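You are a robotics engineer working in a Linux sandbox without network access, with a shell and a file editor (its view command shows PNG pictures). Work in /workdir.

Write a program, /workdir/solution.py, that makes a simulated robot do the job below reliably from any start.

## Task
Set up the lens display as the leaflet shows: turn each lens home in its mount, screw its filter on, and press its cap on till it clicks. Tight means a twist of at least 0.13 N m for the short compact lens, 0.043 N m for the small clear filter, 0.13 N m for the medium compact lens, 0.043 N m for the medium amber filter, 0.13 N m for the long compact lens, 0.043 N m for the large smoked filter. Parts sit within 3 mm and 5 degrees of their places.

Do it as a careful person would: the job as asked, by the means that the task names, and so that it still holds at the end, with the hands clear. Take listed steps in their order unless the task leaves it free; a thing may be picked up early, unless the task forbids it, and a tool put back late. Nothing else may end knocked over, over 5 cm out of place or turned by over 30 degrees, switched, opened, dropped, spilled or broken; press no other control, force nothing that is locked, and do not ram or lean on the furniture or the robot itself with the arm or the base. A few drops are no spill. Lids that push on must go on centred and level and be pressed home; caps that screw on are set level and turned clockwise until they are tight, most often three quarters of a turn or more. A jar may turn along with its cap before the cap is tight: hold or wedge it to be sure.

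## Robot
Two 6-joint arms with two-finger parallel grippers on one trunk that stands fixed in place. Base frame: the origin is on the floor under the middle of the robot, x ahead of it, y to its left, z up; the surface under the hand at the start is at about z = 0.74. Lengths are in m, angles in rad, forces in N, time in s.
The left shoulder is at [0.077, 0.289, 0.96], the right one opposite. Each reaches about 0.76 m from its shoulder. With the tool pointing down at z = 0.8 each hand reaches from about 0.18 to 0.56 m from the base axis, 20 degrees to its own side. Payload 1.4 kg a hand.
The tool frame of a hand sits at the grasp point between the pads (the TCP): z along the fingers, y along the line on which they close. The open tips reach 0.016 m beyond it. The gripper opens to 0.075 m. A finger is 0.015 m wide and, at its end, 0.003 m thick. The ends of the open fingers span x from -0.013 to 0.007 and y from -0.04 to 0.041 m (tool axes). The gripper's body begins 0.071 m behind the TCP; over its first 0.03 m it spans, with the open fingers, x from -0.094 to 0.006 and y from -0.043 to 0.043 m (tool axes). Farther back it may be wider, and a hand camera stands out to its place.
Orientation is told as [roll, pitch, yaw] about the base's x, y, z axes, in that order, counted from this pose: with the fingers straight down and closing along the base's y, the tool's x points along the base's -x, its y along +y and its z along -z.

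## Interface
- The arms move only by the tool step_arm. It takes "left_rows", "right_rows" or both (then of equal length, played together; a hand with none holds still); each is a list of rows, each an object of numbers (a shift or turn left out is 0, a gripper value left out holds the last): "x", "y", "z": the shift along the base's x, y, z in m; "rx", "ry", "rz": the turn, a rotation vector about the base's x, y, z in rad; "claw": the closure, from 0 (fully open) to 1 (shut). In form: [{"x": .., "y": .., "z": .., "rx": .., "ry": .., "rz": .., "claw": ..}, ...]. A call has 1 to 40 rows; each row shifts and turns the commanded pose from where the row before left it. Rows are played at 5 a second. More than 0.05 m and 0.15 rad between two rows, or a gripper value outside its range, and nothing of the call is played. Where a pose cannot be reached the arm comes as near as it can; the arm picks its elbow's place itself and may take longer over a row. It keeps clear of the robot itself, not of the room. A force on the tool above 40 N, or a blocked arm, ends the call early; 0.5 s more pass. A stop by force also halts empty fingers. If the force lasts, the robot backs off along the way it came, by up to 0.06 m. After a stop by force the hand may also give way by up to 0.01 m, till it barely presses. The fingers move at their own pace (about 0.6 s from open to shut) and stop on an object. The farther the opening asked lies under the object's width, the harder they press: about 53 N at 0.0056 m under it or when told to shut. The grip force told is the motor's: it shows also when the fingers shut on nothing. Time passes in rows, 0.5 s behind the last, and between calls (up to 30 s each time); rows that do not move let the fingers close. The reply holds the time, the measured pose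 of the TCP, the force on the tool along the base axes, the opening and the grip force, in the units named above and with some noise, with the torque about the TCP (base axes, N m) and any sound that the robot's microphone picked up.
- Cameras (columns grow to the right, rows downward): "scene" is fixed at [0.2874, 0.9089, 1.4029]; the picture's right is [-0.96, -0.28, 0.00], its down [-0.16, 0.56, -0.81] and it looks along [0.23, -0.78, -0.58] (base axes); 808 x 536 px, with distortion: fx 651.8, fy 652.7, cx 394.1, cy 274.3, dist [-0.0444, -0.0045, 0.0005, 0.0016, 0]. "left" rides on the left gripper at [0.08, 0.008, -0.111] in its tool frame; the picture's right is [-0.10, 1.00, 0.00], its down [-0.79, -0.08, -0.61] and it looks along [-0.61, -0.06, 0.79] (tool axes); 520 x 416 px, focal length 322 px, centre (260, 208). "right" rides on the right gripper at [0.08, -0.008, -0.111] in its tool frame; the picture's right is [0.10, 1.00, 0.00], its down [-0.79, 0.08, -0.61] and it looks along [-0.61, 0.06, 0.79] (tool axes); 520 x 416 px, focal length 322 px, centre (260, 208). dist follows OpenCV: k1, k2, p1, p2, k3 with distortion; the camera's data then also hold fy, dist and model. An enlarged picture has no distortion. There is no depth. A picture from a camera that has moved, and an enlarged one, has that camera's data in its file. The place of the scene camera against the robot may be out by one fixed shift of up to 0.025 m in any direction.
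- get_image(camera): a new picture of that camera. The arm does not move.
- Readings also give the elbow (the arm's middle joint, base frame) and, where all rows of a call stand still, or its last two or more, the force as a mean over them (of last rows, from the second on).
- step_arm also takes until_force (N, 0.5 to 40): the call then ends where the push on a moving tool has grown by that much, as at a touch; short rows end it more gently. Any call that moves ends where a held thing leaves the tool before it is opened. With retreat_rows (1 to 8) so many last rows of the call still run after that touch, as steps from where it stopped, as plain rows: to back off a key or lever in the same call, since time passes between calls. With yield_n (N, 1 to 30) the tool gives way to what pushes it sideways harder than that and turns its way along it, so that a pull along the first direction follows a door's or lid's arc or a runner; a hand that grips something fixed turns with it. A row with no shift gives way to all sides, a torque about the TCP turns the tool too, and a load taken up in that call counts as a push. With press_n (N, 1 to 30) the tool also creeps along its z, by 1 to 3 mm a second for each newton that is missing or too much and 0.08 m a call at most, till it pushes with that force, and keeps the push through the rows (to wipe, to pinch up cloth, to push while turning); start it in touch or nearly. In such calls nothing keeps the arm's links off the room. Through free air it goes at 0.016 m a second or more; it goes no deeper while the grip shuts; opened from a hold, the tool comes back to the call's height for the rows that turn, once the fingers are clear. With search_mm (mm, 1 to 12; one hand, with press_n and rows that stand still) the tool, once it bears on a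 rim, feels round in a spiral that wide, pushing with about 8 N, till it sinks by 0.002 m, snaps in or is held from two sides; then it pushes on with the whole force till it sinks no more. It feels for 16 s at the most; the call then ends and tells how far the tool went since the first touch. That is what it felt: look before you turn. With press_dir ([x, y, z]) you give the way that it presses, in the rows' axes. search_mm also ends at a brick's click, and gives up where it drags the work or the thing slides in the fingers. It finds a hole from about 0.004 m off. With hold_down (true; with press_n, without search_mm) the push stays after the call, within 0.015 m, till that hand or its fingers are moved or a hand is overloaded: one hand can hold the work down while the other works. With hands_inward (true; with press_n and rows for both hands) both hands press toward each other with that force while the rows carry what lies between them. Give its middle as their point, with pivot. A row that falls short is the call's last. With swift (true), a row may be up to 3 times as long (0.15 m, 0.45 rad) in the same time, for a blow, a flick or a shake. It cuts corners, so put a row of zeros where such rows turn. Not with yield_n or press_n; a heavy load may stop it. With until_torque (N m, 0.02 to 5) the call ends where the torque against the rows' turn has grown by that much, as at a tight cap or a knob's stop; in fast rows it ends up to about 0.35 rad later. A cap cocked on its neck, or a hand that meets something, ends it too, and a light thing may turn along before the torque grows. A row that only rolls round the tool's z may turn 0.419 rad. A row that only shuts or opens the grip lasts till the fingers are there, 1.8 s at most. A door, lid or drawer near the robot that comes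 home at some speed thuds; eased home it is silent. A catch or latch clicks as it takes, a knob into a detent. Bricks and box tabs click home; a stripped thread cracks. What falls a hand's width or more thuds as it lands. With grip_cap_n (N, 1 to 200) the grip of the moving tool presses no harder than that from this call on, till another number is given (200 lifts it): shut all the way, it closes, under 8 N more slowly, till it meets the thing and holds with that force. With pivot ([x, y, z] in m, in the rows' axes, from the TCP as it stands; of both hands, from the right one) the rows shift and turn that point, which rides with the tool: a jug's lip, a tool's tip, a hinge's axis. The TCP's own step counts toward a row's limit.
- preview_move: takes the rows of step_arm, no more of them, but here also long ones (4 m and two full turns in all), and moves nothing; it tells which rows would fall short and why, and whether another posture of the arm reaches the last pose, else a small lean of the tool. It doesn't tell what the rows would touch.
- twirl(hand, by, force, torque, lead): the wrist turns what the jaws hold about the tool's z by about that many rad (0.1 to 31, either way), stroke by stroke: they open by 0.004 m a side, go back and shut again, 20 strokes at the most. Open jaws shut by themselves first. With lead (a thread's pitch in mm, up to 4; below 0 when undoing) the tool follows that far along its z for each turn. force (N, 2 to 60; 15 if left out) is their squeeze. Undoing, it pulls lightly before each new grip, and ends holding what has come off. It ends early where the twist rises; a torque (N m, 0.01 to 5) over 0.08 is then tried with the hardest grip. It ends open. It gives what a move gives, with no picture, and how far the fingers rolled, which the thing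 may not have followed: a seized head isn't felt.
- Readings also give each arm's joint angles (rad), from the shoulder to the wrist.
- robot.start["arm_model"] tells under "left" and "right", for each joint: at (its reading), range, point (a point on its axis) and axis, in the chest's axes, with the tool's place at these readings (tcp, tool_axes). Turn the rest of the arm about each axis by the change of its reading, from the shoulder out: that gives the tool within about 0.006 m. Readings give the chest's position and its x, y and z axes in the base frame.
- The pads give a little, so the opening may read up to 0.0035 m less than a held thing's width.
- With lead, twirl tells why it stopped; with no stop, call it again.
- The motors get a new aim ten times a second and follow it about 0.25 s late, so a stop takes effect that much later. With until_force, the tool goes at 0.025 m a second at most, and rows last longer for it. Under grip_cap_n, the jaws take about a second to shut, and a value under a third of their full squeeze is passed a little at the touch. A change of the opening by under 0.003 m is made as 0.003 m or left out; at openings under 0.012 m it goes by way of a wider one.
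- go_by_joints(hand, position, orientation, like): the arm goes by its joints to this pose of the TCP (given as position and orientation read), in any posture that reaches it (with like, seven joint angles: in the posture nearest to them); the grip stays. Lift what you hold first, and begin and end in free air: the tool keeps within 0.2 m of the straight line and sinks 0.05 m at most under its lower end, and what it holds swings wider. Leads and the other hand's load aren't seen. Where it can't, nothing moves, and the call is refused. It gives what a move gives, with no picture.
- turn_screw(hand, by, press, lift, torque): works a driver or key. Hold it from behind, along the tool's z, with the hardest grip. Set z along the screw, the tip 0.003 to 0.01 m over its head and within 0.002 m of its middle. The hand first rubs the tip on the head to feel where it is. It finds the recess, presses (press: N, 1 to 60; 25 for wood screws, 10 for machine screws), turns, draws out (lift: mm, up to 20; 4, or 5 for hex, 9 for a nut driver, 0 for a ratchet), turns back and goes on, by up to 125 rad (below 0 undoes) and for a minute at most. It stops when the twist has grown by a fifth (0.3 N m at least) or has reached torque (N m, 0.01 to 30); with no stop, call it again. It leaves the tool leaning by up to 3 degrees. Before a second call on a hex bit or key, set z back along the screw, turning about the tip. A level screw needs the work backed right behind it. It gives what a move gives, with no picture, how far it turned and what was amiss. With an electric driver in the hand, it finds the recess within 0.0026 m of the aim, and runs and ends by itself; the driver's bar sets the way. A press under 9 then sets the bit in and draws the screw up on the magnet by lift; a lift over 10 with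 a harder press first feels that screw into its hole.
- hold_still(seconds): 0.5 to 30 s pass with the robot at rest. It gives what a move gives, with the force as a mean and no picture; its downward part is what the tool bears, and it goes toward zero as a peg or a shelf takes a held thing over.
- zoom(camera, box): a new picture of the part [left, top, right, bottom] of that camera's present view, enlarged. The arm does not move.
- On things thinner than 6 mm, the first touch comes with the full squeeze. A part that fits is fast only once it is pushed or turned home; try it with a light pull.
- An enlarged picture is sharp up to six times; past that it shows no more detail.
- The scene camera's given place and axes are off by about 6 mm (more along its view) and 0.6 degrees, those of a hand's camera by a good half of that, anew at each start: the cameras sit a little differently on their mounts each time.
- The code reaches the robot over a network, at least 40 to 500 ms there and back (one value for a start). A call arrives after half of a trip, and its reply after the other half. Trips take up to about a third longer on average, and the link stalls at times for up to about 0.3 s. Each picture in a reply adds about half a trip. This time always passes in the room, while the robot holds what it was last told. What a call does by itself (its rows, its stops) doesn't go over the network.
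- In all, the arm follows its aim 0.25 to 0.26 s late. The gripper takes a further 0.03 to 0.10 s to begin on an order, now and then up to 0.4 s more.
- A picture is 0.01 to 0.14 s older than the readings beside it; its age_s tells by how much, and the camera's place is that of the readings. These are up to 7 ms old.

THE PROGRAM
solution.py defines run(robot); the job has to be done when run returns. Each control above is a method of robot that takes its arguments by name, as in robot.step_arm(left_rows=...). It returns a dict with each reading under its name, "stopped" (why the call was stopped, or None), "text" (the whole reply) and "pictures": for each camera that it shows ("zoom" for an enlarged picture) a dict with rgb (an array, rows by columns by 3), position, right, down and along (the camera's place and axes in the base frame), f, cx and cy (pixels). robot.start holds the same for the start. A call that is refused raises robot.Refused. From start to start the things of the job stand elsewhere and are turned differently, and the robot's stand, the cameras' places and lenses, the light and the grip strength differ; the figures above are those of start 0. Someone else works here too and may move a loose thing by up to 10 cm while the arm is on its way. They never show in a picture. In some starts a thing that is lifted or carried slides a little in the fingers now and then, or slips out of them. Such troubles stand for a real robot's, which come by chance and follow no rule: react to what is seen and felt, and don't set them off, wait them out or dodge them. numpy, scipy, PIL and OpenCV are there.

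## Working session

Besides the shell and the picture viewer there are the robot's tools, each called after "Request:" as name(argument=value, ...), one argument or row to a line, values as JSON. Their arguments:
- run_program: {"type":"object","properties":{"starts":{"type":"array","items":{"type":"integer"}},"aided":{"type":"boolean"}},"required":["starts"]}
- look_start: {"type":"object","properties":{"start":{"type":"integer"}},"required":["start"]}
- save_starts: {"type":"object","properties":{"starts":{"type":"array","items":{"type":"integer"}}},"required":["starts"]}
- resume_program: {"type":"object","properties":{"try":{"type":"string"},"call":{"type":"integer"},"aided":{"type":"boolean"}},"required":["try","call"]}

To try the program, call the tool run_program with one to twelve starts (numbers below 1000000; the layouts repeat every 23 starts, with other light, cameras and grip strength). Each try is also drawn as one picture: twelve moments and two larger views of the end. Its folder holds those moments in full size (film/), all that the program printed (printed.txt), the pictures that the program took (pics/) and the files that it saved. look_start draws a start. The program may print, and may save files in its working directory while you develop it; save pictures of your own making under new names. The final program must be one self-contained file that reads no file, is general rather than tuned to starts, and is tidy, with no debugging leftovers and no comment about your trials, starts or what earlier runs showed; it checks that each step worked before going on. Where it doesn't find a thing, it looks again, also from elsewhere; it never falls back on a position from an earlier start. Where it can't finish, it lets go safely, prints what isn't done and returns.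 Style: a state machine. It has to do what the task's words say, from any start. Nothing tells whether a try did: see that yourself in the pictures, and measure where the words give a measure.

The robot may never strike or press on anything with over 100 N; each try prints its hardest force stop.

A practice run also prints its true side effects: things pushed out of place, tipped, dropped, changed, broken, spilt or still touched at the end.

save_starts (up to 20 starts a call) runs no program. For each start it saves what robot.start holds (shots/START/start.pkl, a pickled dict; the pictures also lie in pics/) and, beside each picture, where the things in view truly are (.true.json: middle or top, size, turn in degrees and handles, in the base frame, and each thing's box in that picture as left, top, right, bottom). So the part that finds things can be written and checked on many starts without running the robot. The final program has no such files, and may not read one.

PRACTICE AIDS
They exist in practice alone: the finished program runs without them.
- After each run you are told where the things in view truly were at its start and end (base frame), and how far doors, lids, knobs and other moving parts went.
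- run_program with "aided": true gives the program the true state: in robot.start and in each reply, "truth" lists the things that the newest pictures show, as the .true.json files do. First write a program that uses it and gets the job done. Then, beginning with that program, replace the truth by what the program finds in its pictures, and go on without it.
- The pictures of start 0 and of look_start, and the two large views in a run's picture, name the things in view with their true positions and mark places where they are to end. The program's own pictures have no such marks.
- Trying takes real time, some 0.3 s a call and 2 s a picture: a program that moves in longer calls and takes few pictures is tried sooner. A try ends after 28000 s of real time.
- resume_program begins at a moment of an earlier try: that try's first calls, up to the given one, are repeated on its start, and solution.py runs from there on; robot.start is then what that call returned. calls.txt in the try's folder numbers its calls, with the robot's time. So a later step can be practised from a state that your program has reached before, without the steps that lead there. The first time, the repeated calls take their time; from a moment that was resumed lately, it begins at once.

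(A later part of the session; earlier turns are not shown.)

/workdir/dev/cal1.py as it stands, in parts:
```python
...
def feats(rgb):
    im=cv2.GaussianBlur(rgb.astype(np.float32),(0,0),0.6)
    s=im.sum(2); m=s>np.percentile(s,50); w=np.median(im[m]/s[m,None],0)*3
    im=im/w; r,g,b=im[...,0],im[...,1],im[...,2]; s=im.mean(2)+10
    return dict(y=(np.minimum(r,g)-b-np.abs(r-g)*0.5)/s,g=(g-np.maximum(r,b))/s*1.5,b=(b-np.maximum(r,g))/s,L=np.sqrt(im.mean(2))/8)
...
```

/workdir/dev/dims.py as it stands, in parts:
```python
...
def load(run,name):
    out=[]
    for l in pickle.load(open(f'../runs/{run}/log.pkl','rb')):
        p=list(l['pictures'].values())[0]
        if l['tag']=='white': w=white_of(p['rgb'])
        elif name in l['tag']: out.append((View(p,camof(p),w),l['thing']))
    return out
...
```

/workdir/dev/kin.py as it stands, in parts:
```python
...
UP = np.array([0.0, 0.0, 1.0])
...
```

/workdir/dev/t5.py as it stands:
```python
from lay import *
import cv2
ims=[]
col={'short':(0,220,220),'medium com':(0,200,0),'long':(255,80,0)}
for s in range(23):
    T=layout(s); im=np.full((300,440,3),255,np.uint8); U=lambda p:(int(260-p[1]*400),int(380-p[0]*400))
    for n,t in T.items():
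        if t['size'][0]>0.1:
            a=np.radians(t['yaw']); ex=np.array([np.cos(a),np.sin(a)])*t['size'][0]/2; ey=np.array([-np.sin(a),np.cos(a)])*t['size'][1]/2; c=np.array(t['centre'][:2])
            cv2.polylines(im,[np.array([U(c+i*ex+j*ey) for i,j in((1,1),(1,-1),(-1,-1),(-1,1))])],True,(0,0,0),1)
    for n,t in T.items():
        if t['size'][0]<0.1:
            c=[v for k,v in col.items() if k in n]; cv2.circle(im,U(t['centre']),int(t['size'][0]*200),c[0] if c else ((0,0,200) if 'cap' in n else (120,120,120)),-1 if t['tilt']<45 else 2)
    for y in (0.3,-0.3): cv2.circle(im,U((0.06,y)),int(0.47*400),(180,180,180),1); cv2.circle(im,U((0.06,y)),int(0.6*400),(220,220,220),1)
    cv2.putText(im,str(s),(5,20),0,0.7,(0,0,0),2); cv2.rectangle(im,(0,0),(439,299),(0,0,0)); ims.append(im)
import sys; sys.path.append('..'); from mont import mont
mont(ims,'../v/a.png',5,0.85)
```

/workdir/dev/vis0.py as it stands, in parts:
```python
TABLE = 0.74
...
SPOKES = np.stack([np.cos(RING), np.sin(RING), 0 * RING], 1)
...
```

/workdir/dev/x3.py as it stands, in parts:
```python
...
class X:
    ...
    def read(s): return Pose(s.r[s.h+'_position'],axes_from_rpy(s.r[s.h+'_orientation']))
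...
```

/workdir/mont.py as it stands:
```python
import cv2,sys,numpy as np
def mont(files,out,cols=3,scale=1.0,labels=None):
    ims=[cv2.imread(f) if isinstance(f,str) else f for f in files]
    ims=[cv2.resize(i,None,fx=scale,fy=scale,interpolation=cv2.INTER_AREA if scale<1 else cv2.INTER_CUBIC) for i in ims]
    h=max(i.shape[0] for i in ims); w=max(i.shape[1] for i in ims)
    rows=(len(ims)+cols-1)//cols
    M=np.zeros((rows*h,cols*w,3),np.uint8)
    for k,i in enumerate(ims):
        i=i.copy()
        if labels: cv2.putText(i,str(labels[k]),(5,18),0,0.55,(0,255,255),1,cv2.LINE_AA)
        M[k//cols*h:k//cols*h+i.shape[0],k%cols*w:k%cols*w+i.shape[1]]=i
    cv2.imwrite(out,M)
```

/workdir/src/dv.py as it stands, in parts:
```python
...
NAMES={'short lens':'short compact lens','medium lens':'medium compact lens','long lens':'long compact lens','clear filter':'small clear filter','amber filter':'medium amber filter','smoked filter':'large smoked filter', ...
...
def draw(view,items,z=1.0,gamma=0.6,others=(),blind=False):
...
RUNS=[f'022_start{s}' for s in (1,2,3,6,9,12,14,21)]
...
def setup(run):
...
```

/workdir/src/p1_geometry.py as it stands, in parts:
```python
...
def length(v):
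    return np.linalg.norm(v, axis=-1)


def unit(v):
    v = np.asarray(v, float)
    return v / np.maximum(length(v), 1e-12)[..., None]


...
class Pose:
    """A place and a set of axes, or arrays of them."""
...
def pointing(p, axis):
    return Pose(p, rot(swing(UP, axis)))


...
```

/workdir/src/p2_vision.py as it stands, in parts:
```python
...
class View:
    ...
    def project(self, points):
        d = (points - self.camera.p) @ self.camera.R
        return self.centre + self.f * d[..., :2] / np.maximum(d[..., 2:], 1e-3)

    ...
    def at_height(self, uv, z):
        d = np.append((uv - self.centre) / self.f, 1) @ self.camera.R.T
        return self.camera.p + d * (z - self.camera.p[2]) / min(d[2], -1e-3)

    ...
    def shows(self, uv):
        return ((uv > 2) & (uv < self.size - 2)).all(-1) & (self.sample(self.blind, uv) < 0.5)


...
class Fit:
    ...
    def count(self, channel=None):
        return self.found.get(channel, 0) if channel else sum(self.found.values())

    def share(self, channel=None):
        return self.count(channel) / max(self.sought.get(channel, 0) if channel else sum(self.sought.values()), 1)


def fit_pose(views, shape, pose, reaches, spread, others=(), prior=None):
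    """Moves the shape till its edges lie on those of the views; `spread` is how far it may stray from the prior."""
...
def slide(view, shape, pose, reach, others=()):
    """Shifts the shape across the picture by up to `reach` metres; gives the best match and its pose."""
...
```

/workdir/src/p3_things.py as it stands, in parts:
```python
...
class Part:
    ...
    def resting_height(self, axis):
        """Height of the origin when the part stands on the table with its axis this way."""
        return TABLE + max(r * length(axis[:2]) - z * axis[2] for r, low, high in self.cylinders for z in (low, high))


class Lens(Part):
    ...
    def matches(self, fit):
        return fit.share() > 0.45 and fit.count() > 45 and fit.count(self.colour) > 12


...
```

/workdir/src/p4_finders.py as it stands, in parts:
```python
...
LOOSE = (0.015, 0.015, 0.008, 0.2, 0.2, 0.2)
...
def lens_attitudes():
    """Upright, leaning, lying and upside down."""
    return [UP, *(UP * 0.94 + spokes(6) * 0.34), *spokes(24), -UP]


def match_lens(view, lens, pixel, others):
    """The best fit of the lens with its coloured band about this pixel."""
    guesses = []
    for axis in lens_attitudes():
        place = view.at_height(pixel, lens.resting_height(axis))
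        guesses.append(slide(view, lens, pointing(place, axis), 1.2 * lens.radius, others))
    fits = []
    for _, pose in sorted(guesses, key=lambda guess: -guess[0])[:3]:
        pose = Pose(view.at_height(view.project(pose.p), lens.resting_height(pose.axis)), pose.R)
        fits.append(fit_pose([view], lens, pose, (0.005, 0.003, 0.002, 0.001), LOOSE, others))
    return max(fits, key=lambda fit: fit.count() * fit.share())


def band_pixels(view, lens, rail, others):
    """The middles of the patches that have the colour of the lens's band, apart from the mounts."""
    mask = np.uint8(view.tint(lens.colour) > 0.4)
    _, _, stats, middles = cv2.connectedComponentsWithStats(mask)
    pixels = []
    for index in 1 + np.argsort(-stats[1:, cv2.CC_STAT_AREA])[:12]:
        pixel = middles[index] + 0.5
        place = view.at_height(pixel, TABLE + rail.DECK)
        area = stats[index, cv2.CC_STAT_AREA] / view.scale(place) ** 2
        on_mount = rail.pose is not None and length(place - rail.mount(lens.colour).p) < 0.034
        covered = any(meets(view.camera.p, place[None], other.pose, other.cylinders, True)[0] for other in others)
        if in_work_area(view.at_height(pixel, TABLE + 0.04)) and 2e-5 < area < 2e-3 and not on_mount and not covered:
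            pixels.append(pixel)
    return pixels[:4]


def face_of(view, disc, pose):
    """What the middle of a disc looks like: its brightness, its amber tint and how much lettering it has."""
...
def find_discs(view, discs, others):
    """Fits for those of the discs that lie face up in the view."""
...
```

View /workdir/v/a.png

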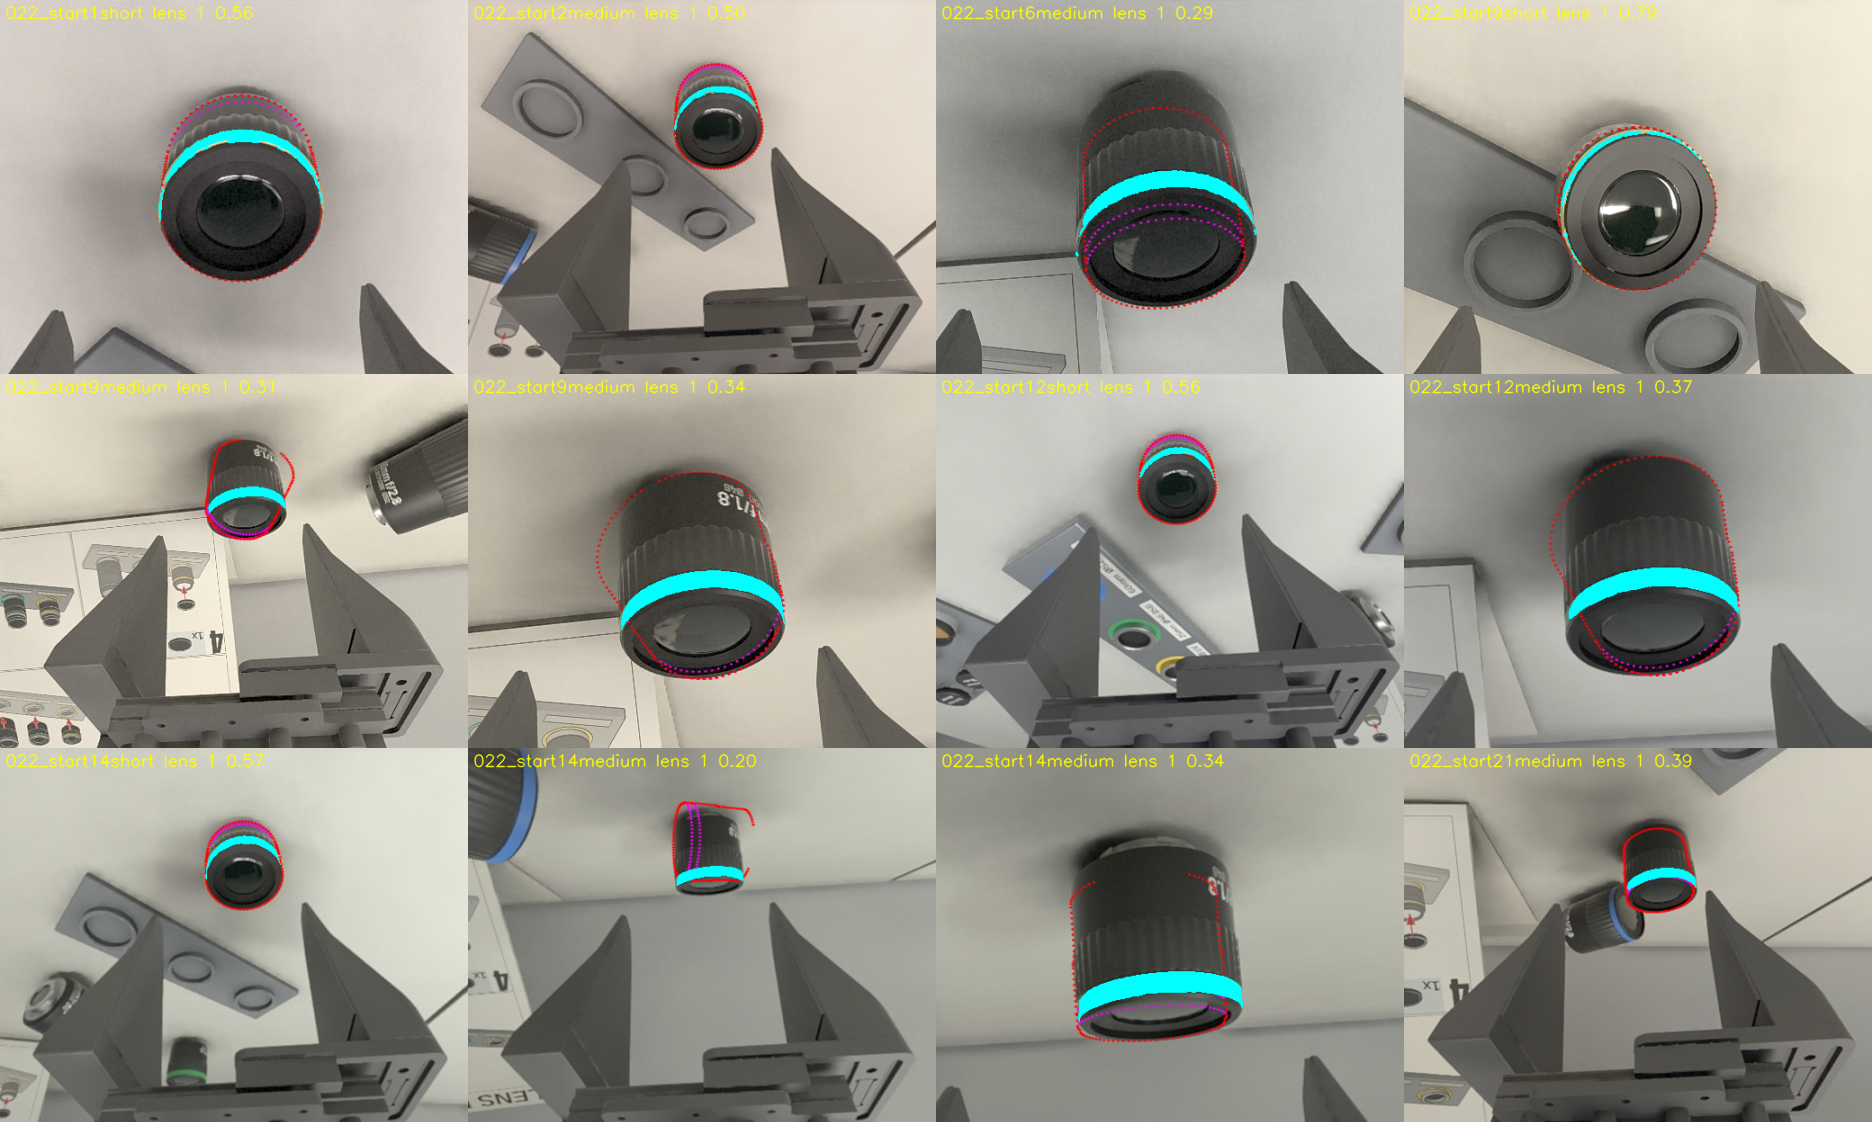

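```bash
cd /workdir/src; python - <<'E'
s=open('p4_finders.py').read()
a=s.index('def match_lens'); b=s.index('def band_pixels')
s=s[:a]+'''def match_lens(view, lens, pixel, others):
    """The best fit of the lens with the visible arc of its coloured band about this pixel."""
    guesses, ray = [], unit(view.at_height(pixel, TABLE) - view.camera.p)
    for axis in lens_attitudes():
        across = unit(axis * (ray @ axis) - ray)
        arc = across * 0.78 * lens.radius + axis * np.mean(lens.BAND)
        pose = pointing(view.at_height(pixel, lens.resting_height(axis) + arc[2]) - arc, axis)
        guesses.append(slide(view, lens, pose, 0.7 * lens.radius, others))
    fits = []
    for _, pose in sorted(guesses, key=lambda guess: -guess[0])[:4]:
        pose = Pose(view.at_height(view.project(pose.p), lens.resting_height(pose.axis)), pose.R)
        fits.append(fit_pose([view], lens, pose, (0.005, 0.003, 0.002, 0.001), LOOSE, others))
    return max(fits, key=lambda fit: fit.count() * fit.share() + fit.count(lens.colour))


'''+s[b:]
open('p4_finders.py','w').write(s)
s=open('p3_things.py').read()
s=s.replace("return fit.share() > 0.45 and fit.count() > 45 and fit.count(self.colour) > 12","return fit.share() > 0.5 and fit.count() > 45 and fit.count(self.colour) >= 0.4 * fit.sought.get(self.colour, 0) - 4")
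open('p3_things.py','w').write(s)
E
python t5.py | grep -v rail; cat > t7.py <<'E'
from dv import *
ims=[];lab=[]; feats={}
for run in RUNS:
    L,T,arms,rail,parts=setup(run); discs=parts[3:]
    for l in L:
        if l.get('hand')!='right' or l['tag']=='rail': continue
        v=l['view']; t0=time.time(); F=find_discs(v,discs,[]); out=[]
        for d in discs:
            c=np.array(T[NAMES[d.name]]['centre'])+UP*0.0045; vis=v.shows(v.project(c+SPOKES*d.radius)).mean()>0.85
            fs=[f for dd,f in F if dd is d]
            for f in fs:
                e=length(f.pose.p-c)*1000
                if e>25: out.append('%s WRONG %.2f'%(d.name,f.share()))
                else: feats.setdefault(d.name,[]).append((*face_of(v,d,f.pose),f.share(),(f.pose.p[2]-0.7635)*1000))
            if vis and not any(length(f.pose.p-c)<0.025 for f in fs): out.append(d.name+' MISS')
        if out:
            print(run,l['tag'],out,'%.1fs'%(time.time()-t0)); ims.append(draw(v,[(d,f.pose) for d,f in F],1)); lab.append(run[4:]+' '+' '.join(out))
for k,v in feats.items(): print(k,len(v),*np.percentile(v,[0,50,100],axis=0).round(2))
if ims: mont(ims[:12],'../v/a.png',4,0.9,lab)
E
python t7.py
```

```text
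   short lens 0 su 0.70/94 e10 t0 | su 0.74/133 e9 t2 | ne 0.75/124 e9 t0 | zo 0.77/128 e9 t0 | sc MISS
   medium lens 90 su MISS | ne 0.87/153 e6 t89 | zo 0.91/161 e7 t89 | sc 0.82/149 e10 t91 | sc 0.82/151 e10 t91
   long lens 90 su 0.74/86 e20 t90 | ne 0.83/173 e4 t89 | zo 0.85/178 e4 t89 | sc 0.80/173 e7 t92
   short lens 0 ra 0.78/61 e7 t0 | ne 0.70/121 e11 t1 | zo 0.90/156 e11 t0 | sc 0.81/138 e27 t3
   medium lens 0 su 0.74/139 e11 t2 | ra MISS | ne 0.69/120 e11 t1 | zo 0.52/58 e12 t17 | sc 0.81/157 e22 t5
   long lens 90 su MISS | ra 0.78/131 e7 t90 | ne 0.86/169 e9 t89 | zo 0.89/175 e8 t89 | sc 0.80/174 e25 t90
   short lens 0 ra 0.75/121 e6 t1 | ra 0.77/127 e8 t1 | ne 0.87/149 e5 t0 | zo 0.87/152 e6 t0 | sc 0.79/143 e9 t3
   medium lens 90 su 0.87/142 e6 t89 | ra 0.75/94 e8 t90 | ra 0.83/102 e5 t88 | ne 0.90/158 e2 t89 | zo 0.90/156 e2 t89 | sc 0.76/136 e7 t91
   long lens 90 ra 0.85/158 e12 t90 | ne 0.82/160 e2 t89 | zo 0.90/175 e3 t89 | sc 0.88/182 e9 t89
   short lens 21 su 0.91/102 e12 t21 | ra MISS | ne 0.86/140 e12 t22 | zo 0.94/152 e11 t21 | sc 0.76/128 e30 t20
   medium lens 0 su 0.72/71 e19 t8 | ra 0.82/155 e7 t0 | ne 0.85/155 e6 t0 | zo 0.90/164 e6 t0 | sc 0.80/152 e28 t3
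   long lens 90 su 0.97/207 e4 t90 | su 0.95/183 e9 t90 | ne 0.94/201 e3 t90 | zo 0.93/200 e3 t90 | sc 0.69/148 e24 t88
   short lens 19 su MISS | ne 0.77/98 e7 t20 | zo 0.76/107 e5 t19 | sc 0.71/128 e17 t16
   medium lens 0 su 0.81/57 e6 t1 | ra 0.78/68 e7 t0 | ra 0.78/148 e6 t0 | ne 0.78/146 e4 t0 | zo 0.90/168 e4 t0 | sc 0.80/154 e14 t7
   long lens 90 ne 0.87/180 e5 t89 | zo 0.95/196 e5 t89 | sc 0.69/141 e18 t93
   short lens 0 su 0.71/116 e5 t2 | su 0.75/132 e5 t1 | su 0.56/49 e228 t3 | ne 0.71/118 e4 t1 | zo 0.75/125 e5 t0 | sc MISS
   medium lens 0 ne 0.79/148 e2 t1 | zo 0.93/174 e2 t1 | sc 0.84/163 e30 t4
   long lens 90 su MISS | ra 0.80/97 e8 t90 | ra 0.89/186 e10 t90 | ne 0.90/175 e5 t90 | zo 0.79/155 e4 t90 | sc 0.83/171 e29 t92
   short lens 0 su 0.72/126 e8 t3 | ne 0.70/115 e7 t1 | zo 0.78/131 e7 t0 | sc 0.80/142 e26 t4 | sc 0.79/141 e21 t3
   medium lens 0 ra 0.85/60 e9 t0 | ne 0.79/143 e6 t0 | zo 0.93/164 e4 t1 | sc 0.61/91 e420 t25 | sc 0.82/158 e24 t4
   long lens 90 su 0.63/76 e2 t86 | ra 0.70/150 e10 t89 | ne 0.87/171 e4 t89 | zo 0.85/168 e4 t90 | sc 0.67/144 e18 t89
   short lens 0 ra 0.72/98 e9 t0 | ne 0.74/126 e13 t0 | zo 0.84/145 e12 t0 | sc 0.79/133 e10 t1
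   medium lens 0 ne 0.73/135 e21 t0 | zo 0.83/155 e21 t1 | sc 0.79/152 e17 t1
   long lens 90 ne 0.69/148 e18 t89 | zo 0.63/92 e88 t90 | sc 0.65/140 e20 t89
022_start1 survey ['small cap WRONG 0.50'] 0.3s
022_start1 near small clear filter ['large cap WRONG 0.50'] 0.4s
022_start1 near medium amber filter ['amber filter MISS', 'medium cap WRONG 0.46'] 0.4s
022_start1 zoom large pinch cap ['medium cap WRONG 0.64'] 0.2s
022_start1 near filter board ['medium cap WRONG 0.49'] 0.4s
022_start1 zoom filter board ['amber filter MISS', 'small cap WRONG 0.52'] 0.4s
022_start2 survey ['small cap WRONG 0.46', 'large cap WRONG 0.67'] 0.3s
022_start2 survey ['small cap WRONG 0.47', 'medium cap WRONG 0.67'] 0.2s
022_start2 fingers ['medium cap WRONG 0.51'] 0.1s
022_start2 near small clear filter ['clear filter MISS', 'large cap WRONG 0.62'] 0.3s
022_start2 zoom small clear filter ['clear filter MISS'] 0.2s
022_start2 near medium amber filter ['medium cap WRONG 0.80'] 0.4s
022_start2 near large pinch cap ['small cap WRONG 0.56', 'medium cap WRONG 0.62', 'large cap WRONG 0.74'] 0.4s
022_start2 zoom large pinch cap ['medium cap WRONG 0.72'] 0.2s
022_start2 near filter board ['small cap WRONG 0.56'] 0.4s
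022_start2 zoom filter board ['small cap WRONG 0.54', 'medium cap WRONG 0.46'] 0.4s
022_start3 survey ['medium cap WRONG 0.68', 'large cap WRONG 0.51'] 0.4s
022_start3 fingers ['medium cap WRONG 0.51'] 0.4s
022_start3 fingers ['medium cap WRONG 0.64', 'large cap WRONG 0.68'] 0.2s
022_start3 survey ['smoked filter WRONG 0.47', 'medium cap WRONG 0.46'] 0.3s
022_start3 fingers ['medium cap WRONG 0.51'] 0.1s
022_start3 near small clear filter ['large cap WRONG 0.65'] 0.3s
022_start3 zoom small clear filter ['large cap WRONG 0.51'] 0.2s
022_start3 near large pinch cap ['large cap WRONG 0.76'] 0.3s
022_start3 zoom large pinch cap ['medium cap WRONG 0.46'] 0.2s
022_start3 near filter board ['small cap WRONG 0.55', 'medium cap WRONG 0.71', 'large cap WRONG 0.48'] 0.5s
022_start3 zoom filter board ['small cap WRONG 0.63'] 0.4s
022_start6 survey ['small cap WRONG 0.68', 'medium cap WRONG 0.59', 'large cap WRONG 0.49', 'large cap WRONG 0.47'] 0.4s
022_start6 fingers ['medium cap WRONG 0.49'] 0.3s
022_start6 fingers ['large cap WRONG 0.67'] 0.2s
022_start6 survey ['medium cap WRONG 0.55', 'large cap WRONG 0.49'] 0.3s
022_start6 near medium amber filter ['amber filter MISS'] 0.3s
022_start6 near large pinch cap ['medium cap WRONG 0.59'] 0.3s
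022_start6 zoom large pinch cap ['medium cap WRONG 0.74'] 0.2s
022_start6 near filter board ['small cap WRONG 0.73', 'medium cap WRONG 0.49'] 0.4s
022_start9 survey ['clear filter MISS', 'medium cap WRONG 0.51', 'medium cap WRONG 0.54', 'large cap WRONG 0.46'] 0.4s
022_start9 fingers ['medium cap WRONG 0.46'] 0.4s
022_start9 fingers ['small cap WRONG 0.48', 'large cap WRONG 0.50'] 0.2s
022_start9 near small clear filter ['large cap WRONG 0.48'] 0.2s
022_start9 zoom small clear filter ['large cap WRONG 0.46'] 0.2s
022_start9 near large pinch cap ['small cap WRONG 0.46', 'medium cap WRONG 0.55', 'large cap WRONG 0.74'] 0.3s
022_start9 zoom large pinch cap ['medium cap WRONG 0.63'] 0.2s
022_start12 survey ['medium cap WRONG 0.49'] 0.4s
022_start12 survey ['clear filter MISS', 'smoked filter WRONG 0.53', 'small cap WRONG 0.49', 'small cap WRONG 0.50', 'medium cap WRONG 0.50', 'medium cap WRONG 0.66', 'medium cap WRONG 0.67'] 0.3s
022_start12 fingers ['small cap WRONG 0.47', 'small cap WRONG 0.50', 'medium cap WRONG 0.50', 'medium cap WRONG 0.70'] 0.2s
022_start12 zoom small clear filter ['large cap WRONG 0.47'] 0.2s
022_start12 zoom medium amber filter ['medium cap WRONG 0.55'] 0.2s
022_start12 near large pinch cap ['small cap WRONG 0.55', 'medium cap WRONG 0.51'] 0.3s
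022_start12 zoom filter board ['amber filter MISS'] 0.4s
022_start14 survey ['smoked filter WRONG 0.56', 'medium cap WRONG 0.46'] 0.4s
022_start14 fingers ['amber filter MISS', 'small cap WRONG 0.53'] 0.4s
022_start14 survey ['medium cap WRONG 0.46'] 0.4s
022_start14 near medium amber filter ['medium cap WRONG 0.46'] 0.4s
022_start14 near large pinch cap ['large cap WRONG 0.51'] 0.4s
022_start14 zoom large pinch cap ['medium cap WRONG 0.51'] 0.3s
022_start14 near filter board ['small cap WRONG 0.54'] 0.5s
022_start14 zoom filter board ['small cap WRONG 0.46'] 0.4s
022_start21 survey ['small cap WRONG 0.54', 'medium cap WRONG 0.49', 'large cap WRONG 0.65'] 0.4s
022_start21 fingers ['large cap WRONG 0.59'] 0.2s
022_start21 survey ['small cap WRONG 0.50'] 0.3s
022_start21 near small clear filter ['medium cap WRONG 0.58'] 0.3s
022_start21 zoom small clear filter ['small cap WRONG 0.56'] 0.2s
022_start21 near medium amber filter ['amber filter MISS'] 0.4s
022_start21 near large pinch cap ['medium cap WRONG 0.46', 'medium cap WRONG 0.65'] 0.3s
022_start21 near filter board ['medium cap WRONG 0.47'] 0.3s
022_start21 zoom filter board ['amber filter MISS'] 0.3s
amber filter 44 [  0.25   0.69   0.01   0.46 -10.71] [ 0.46  1.    0.02  0.56 -5.01] [0.66 1.   0.17 0.68 3.93]
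smoked filter 58 [  0.09   0.     0.02   0.62 -11.22] [ 0.15  0.    0.04  0.88 -4.9 ] [ 0.23  0.    0.13  1.   -1.01]
small cap 64 [ 0.11  0.    0.78  0.77 -8.06] [ 0.22  0.    1.48  0.96 -3.25] [0.45 0.   2.24 1.   1.05]
large cap 67 [ 0.09  0.    0.61  0.82 -7.04] [ 0.24  0.    1.52  0.95 -2.12] [0.43 0.   2.41 1.   0.84]
clear filter 52 [  0.45   0.     0.01   0.48 -10.33] [ 0.62  0.    0.02  0.69 -3.16] [0.86 0.   0.04 0.83 1.19]
medium cap 59 [ 0.1   0.    0.86  0.81 -7.2 ] [ 0.19  0.    1.72  0.95 -3.32] [0.41 0.   2.39 1.   1.21]
```

View /workdir/v/a.png

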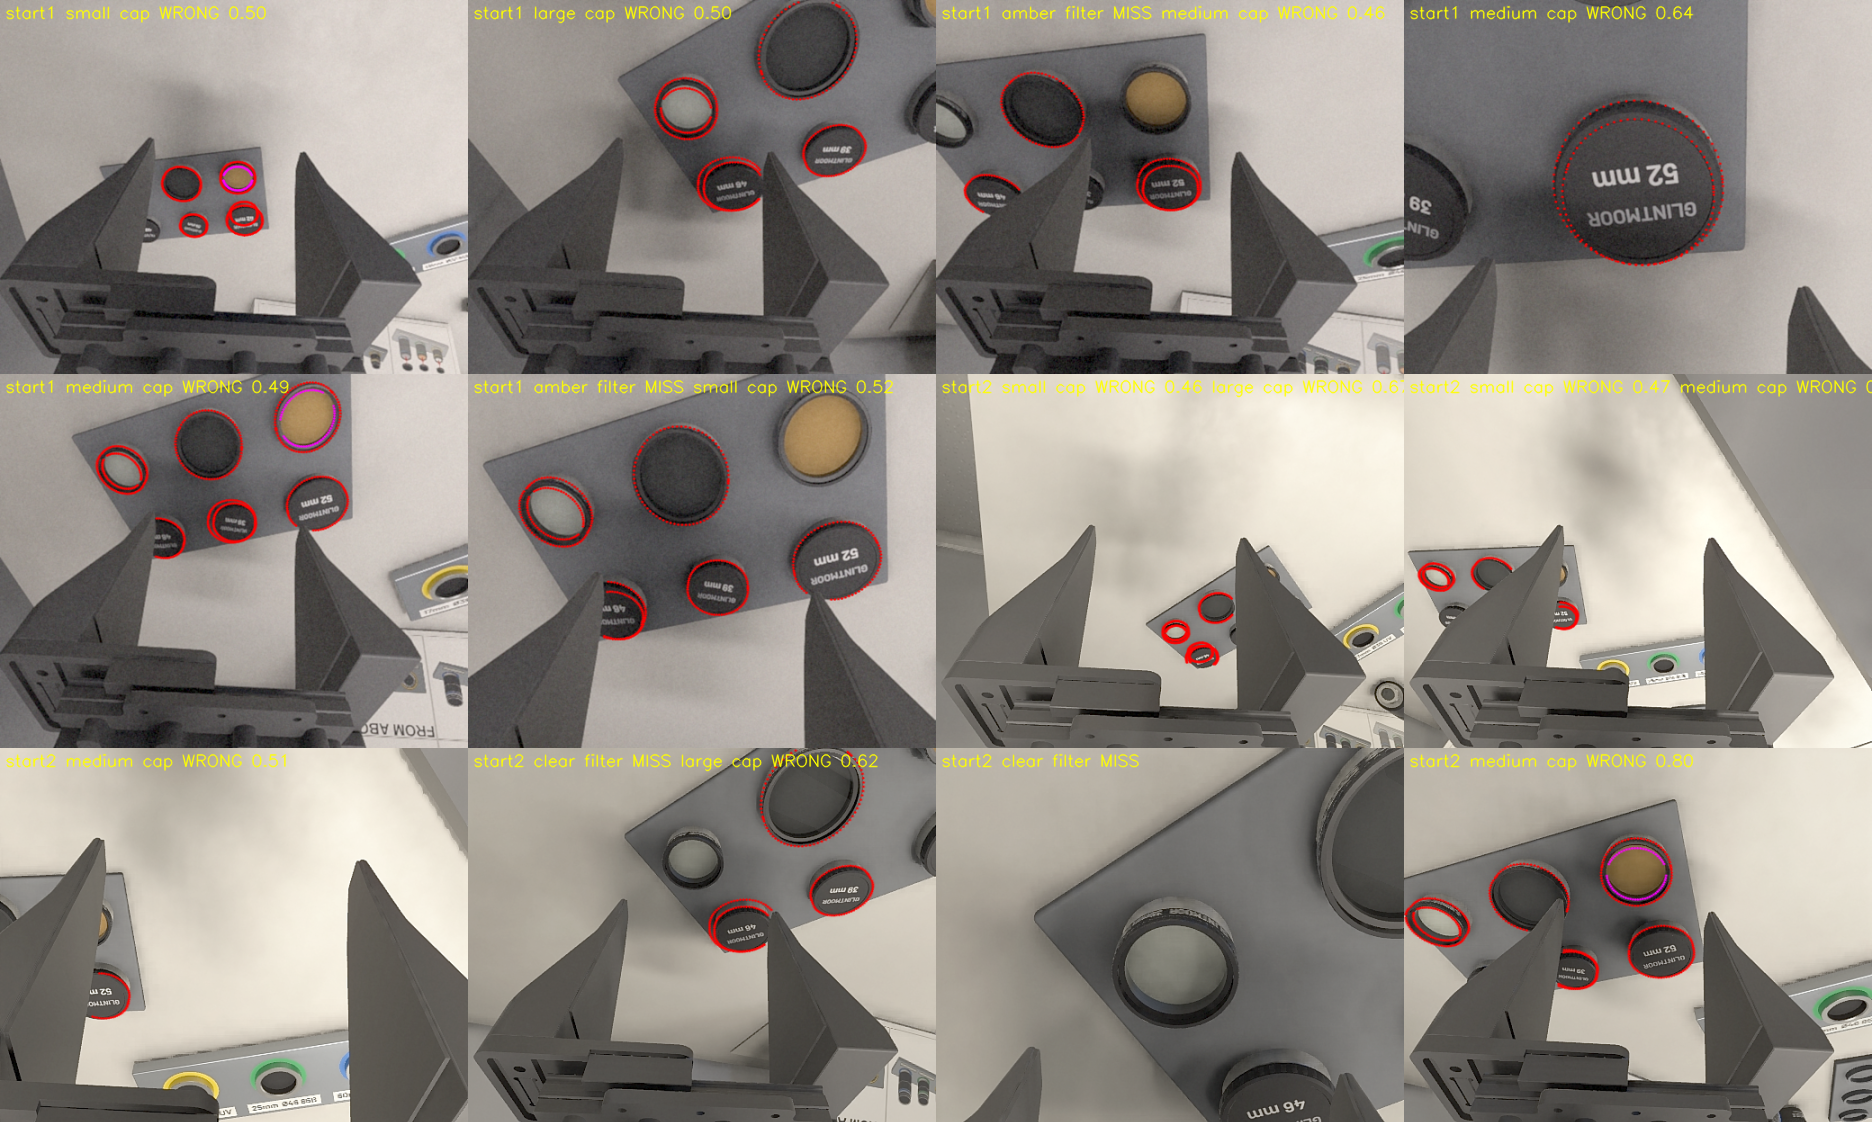

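```bash
cd /workdir/src; cat > t8.py <<'E'
from dv import *
ims=[];lab=[]
for run in ('011_start11','011_start13'):
    L=pickle.load(open(f'../runs/{run}/log.pkl','rb'))
    for l in L:
        if 'filter' in l['tag'] or 'cap' in l['tag']:
            p=list(l['pictures'].values())[0]; ims.append(cv2.LUT(p['rgb'][...,::-1].copy(),((np.arange(256)/255)**0.55*255).astype(np.uint8))); lab.append(l['tag']+' f%d'%p['f'])
print(lab)
k=np.linspace(0,len(ims)-1,8).astype(int); mont([ims[i] for i in k],'../v/a.png',4,0.92,[lab[i] for i in k])
E
python t8.py
```

```text
['small clear filter f1110', 'small clear filter f1107', 'small clear filter f1166', 'small clear filter f1024', 'small pinch cap f1185', 'small pinch cap f1096', 'small pinch cap f1048', 'small pinch cap f1102', 'medium amber filter f1120', 'medium amber filter f1144', 'medium amber filter f1093', 'medium amber filter f969', 'medium pinch cap f1097', 'medium pinch cap f1078', 'medium pinch cap f1182', 'medium pinch cap f1059', 'large smoked filter f1019', 'large smoked filter f1070', 'large smoked filter f1025', 'large smoked filter f1046', 'large pinch cap f989', 'large pinch cap f1193', 'large pinch cap f1029', 'large pinch cap f995', 'small clear filter f1028', 'small clear filter f990', 'small clear filter f1060', 'small clear filter f1023', 'small pinch cap f1020', 'small pinch cap f1202', 'small pinch cap f1151', 'small pinch cap f1058', 'medium amber filter f1043', 'medium amber filter f1029', 'medium amber filter f1075', 'medium amber filter f1185', 'medium pinch cap f1169', 'medium pinch cap f1068', 'medium pinch cap f1140', 'medium pinch cap f1044', 'large smoked filter f988', 'large smoked filter f1057', 'large smoked filter f1180', 'large smoked filter f1129', 'large pinch cap f1201', 'large pinch cap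 f1177', 'large pinch cap f1164', 'large pinch cap f1088']
```

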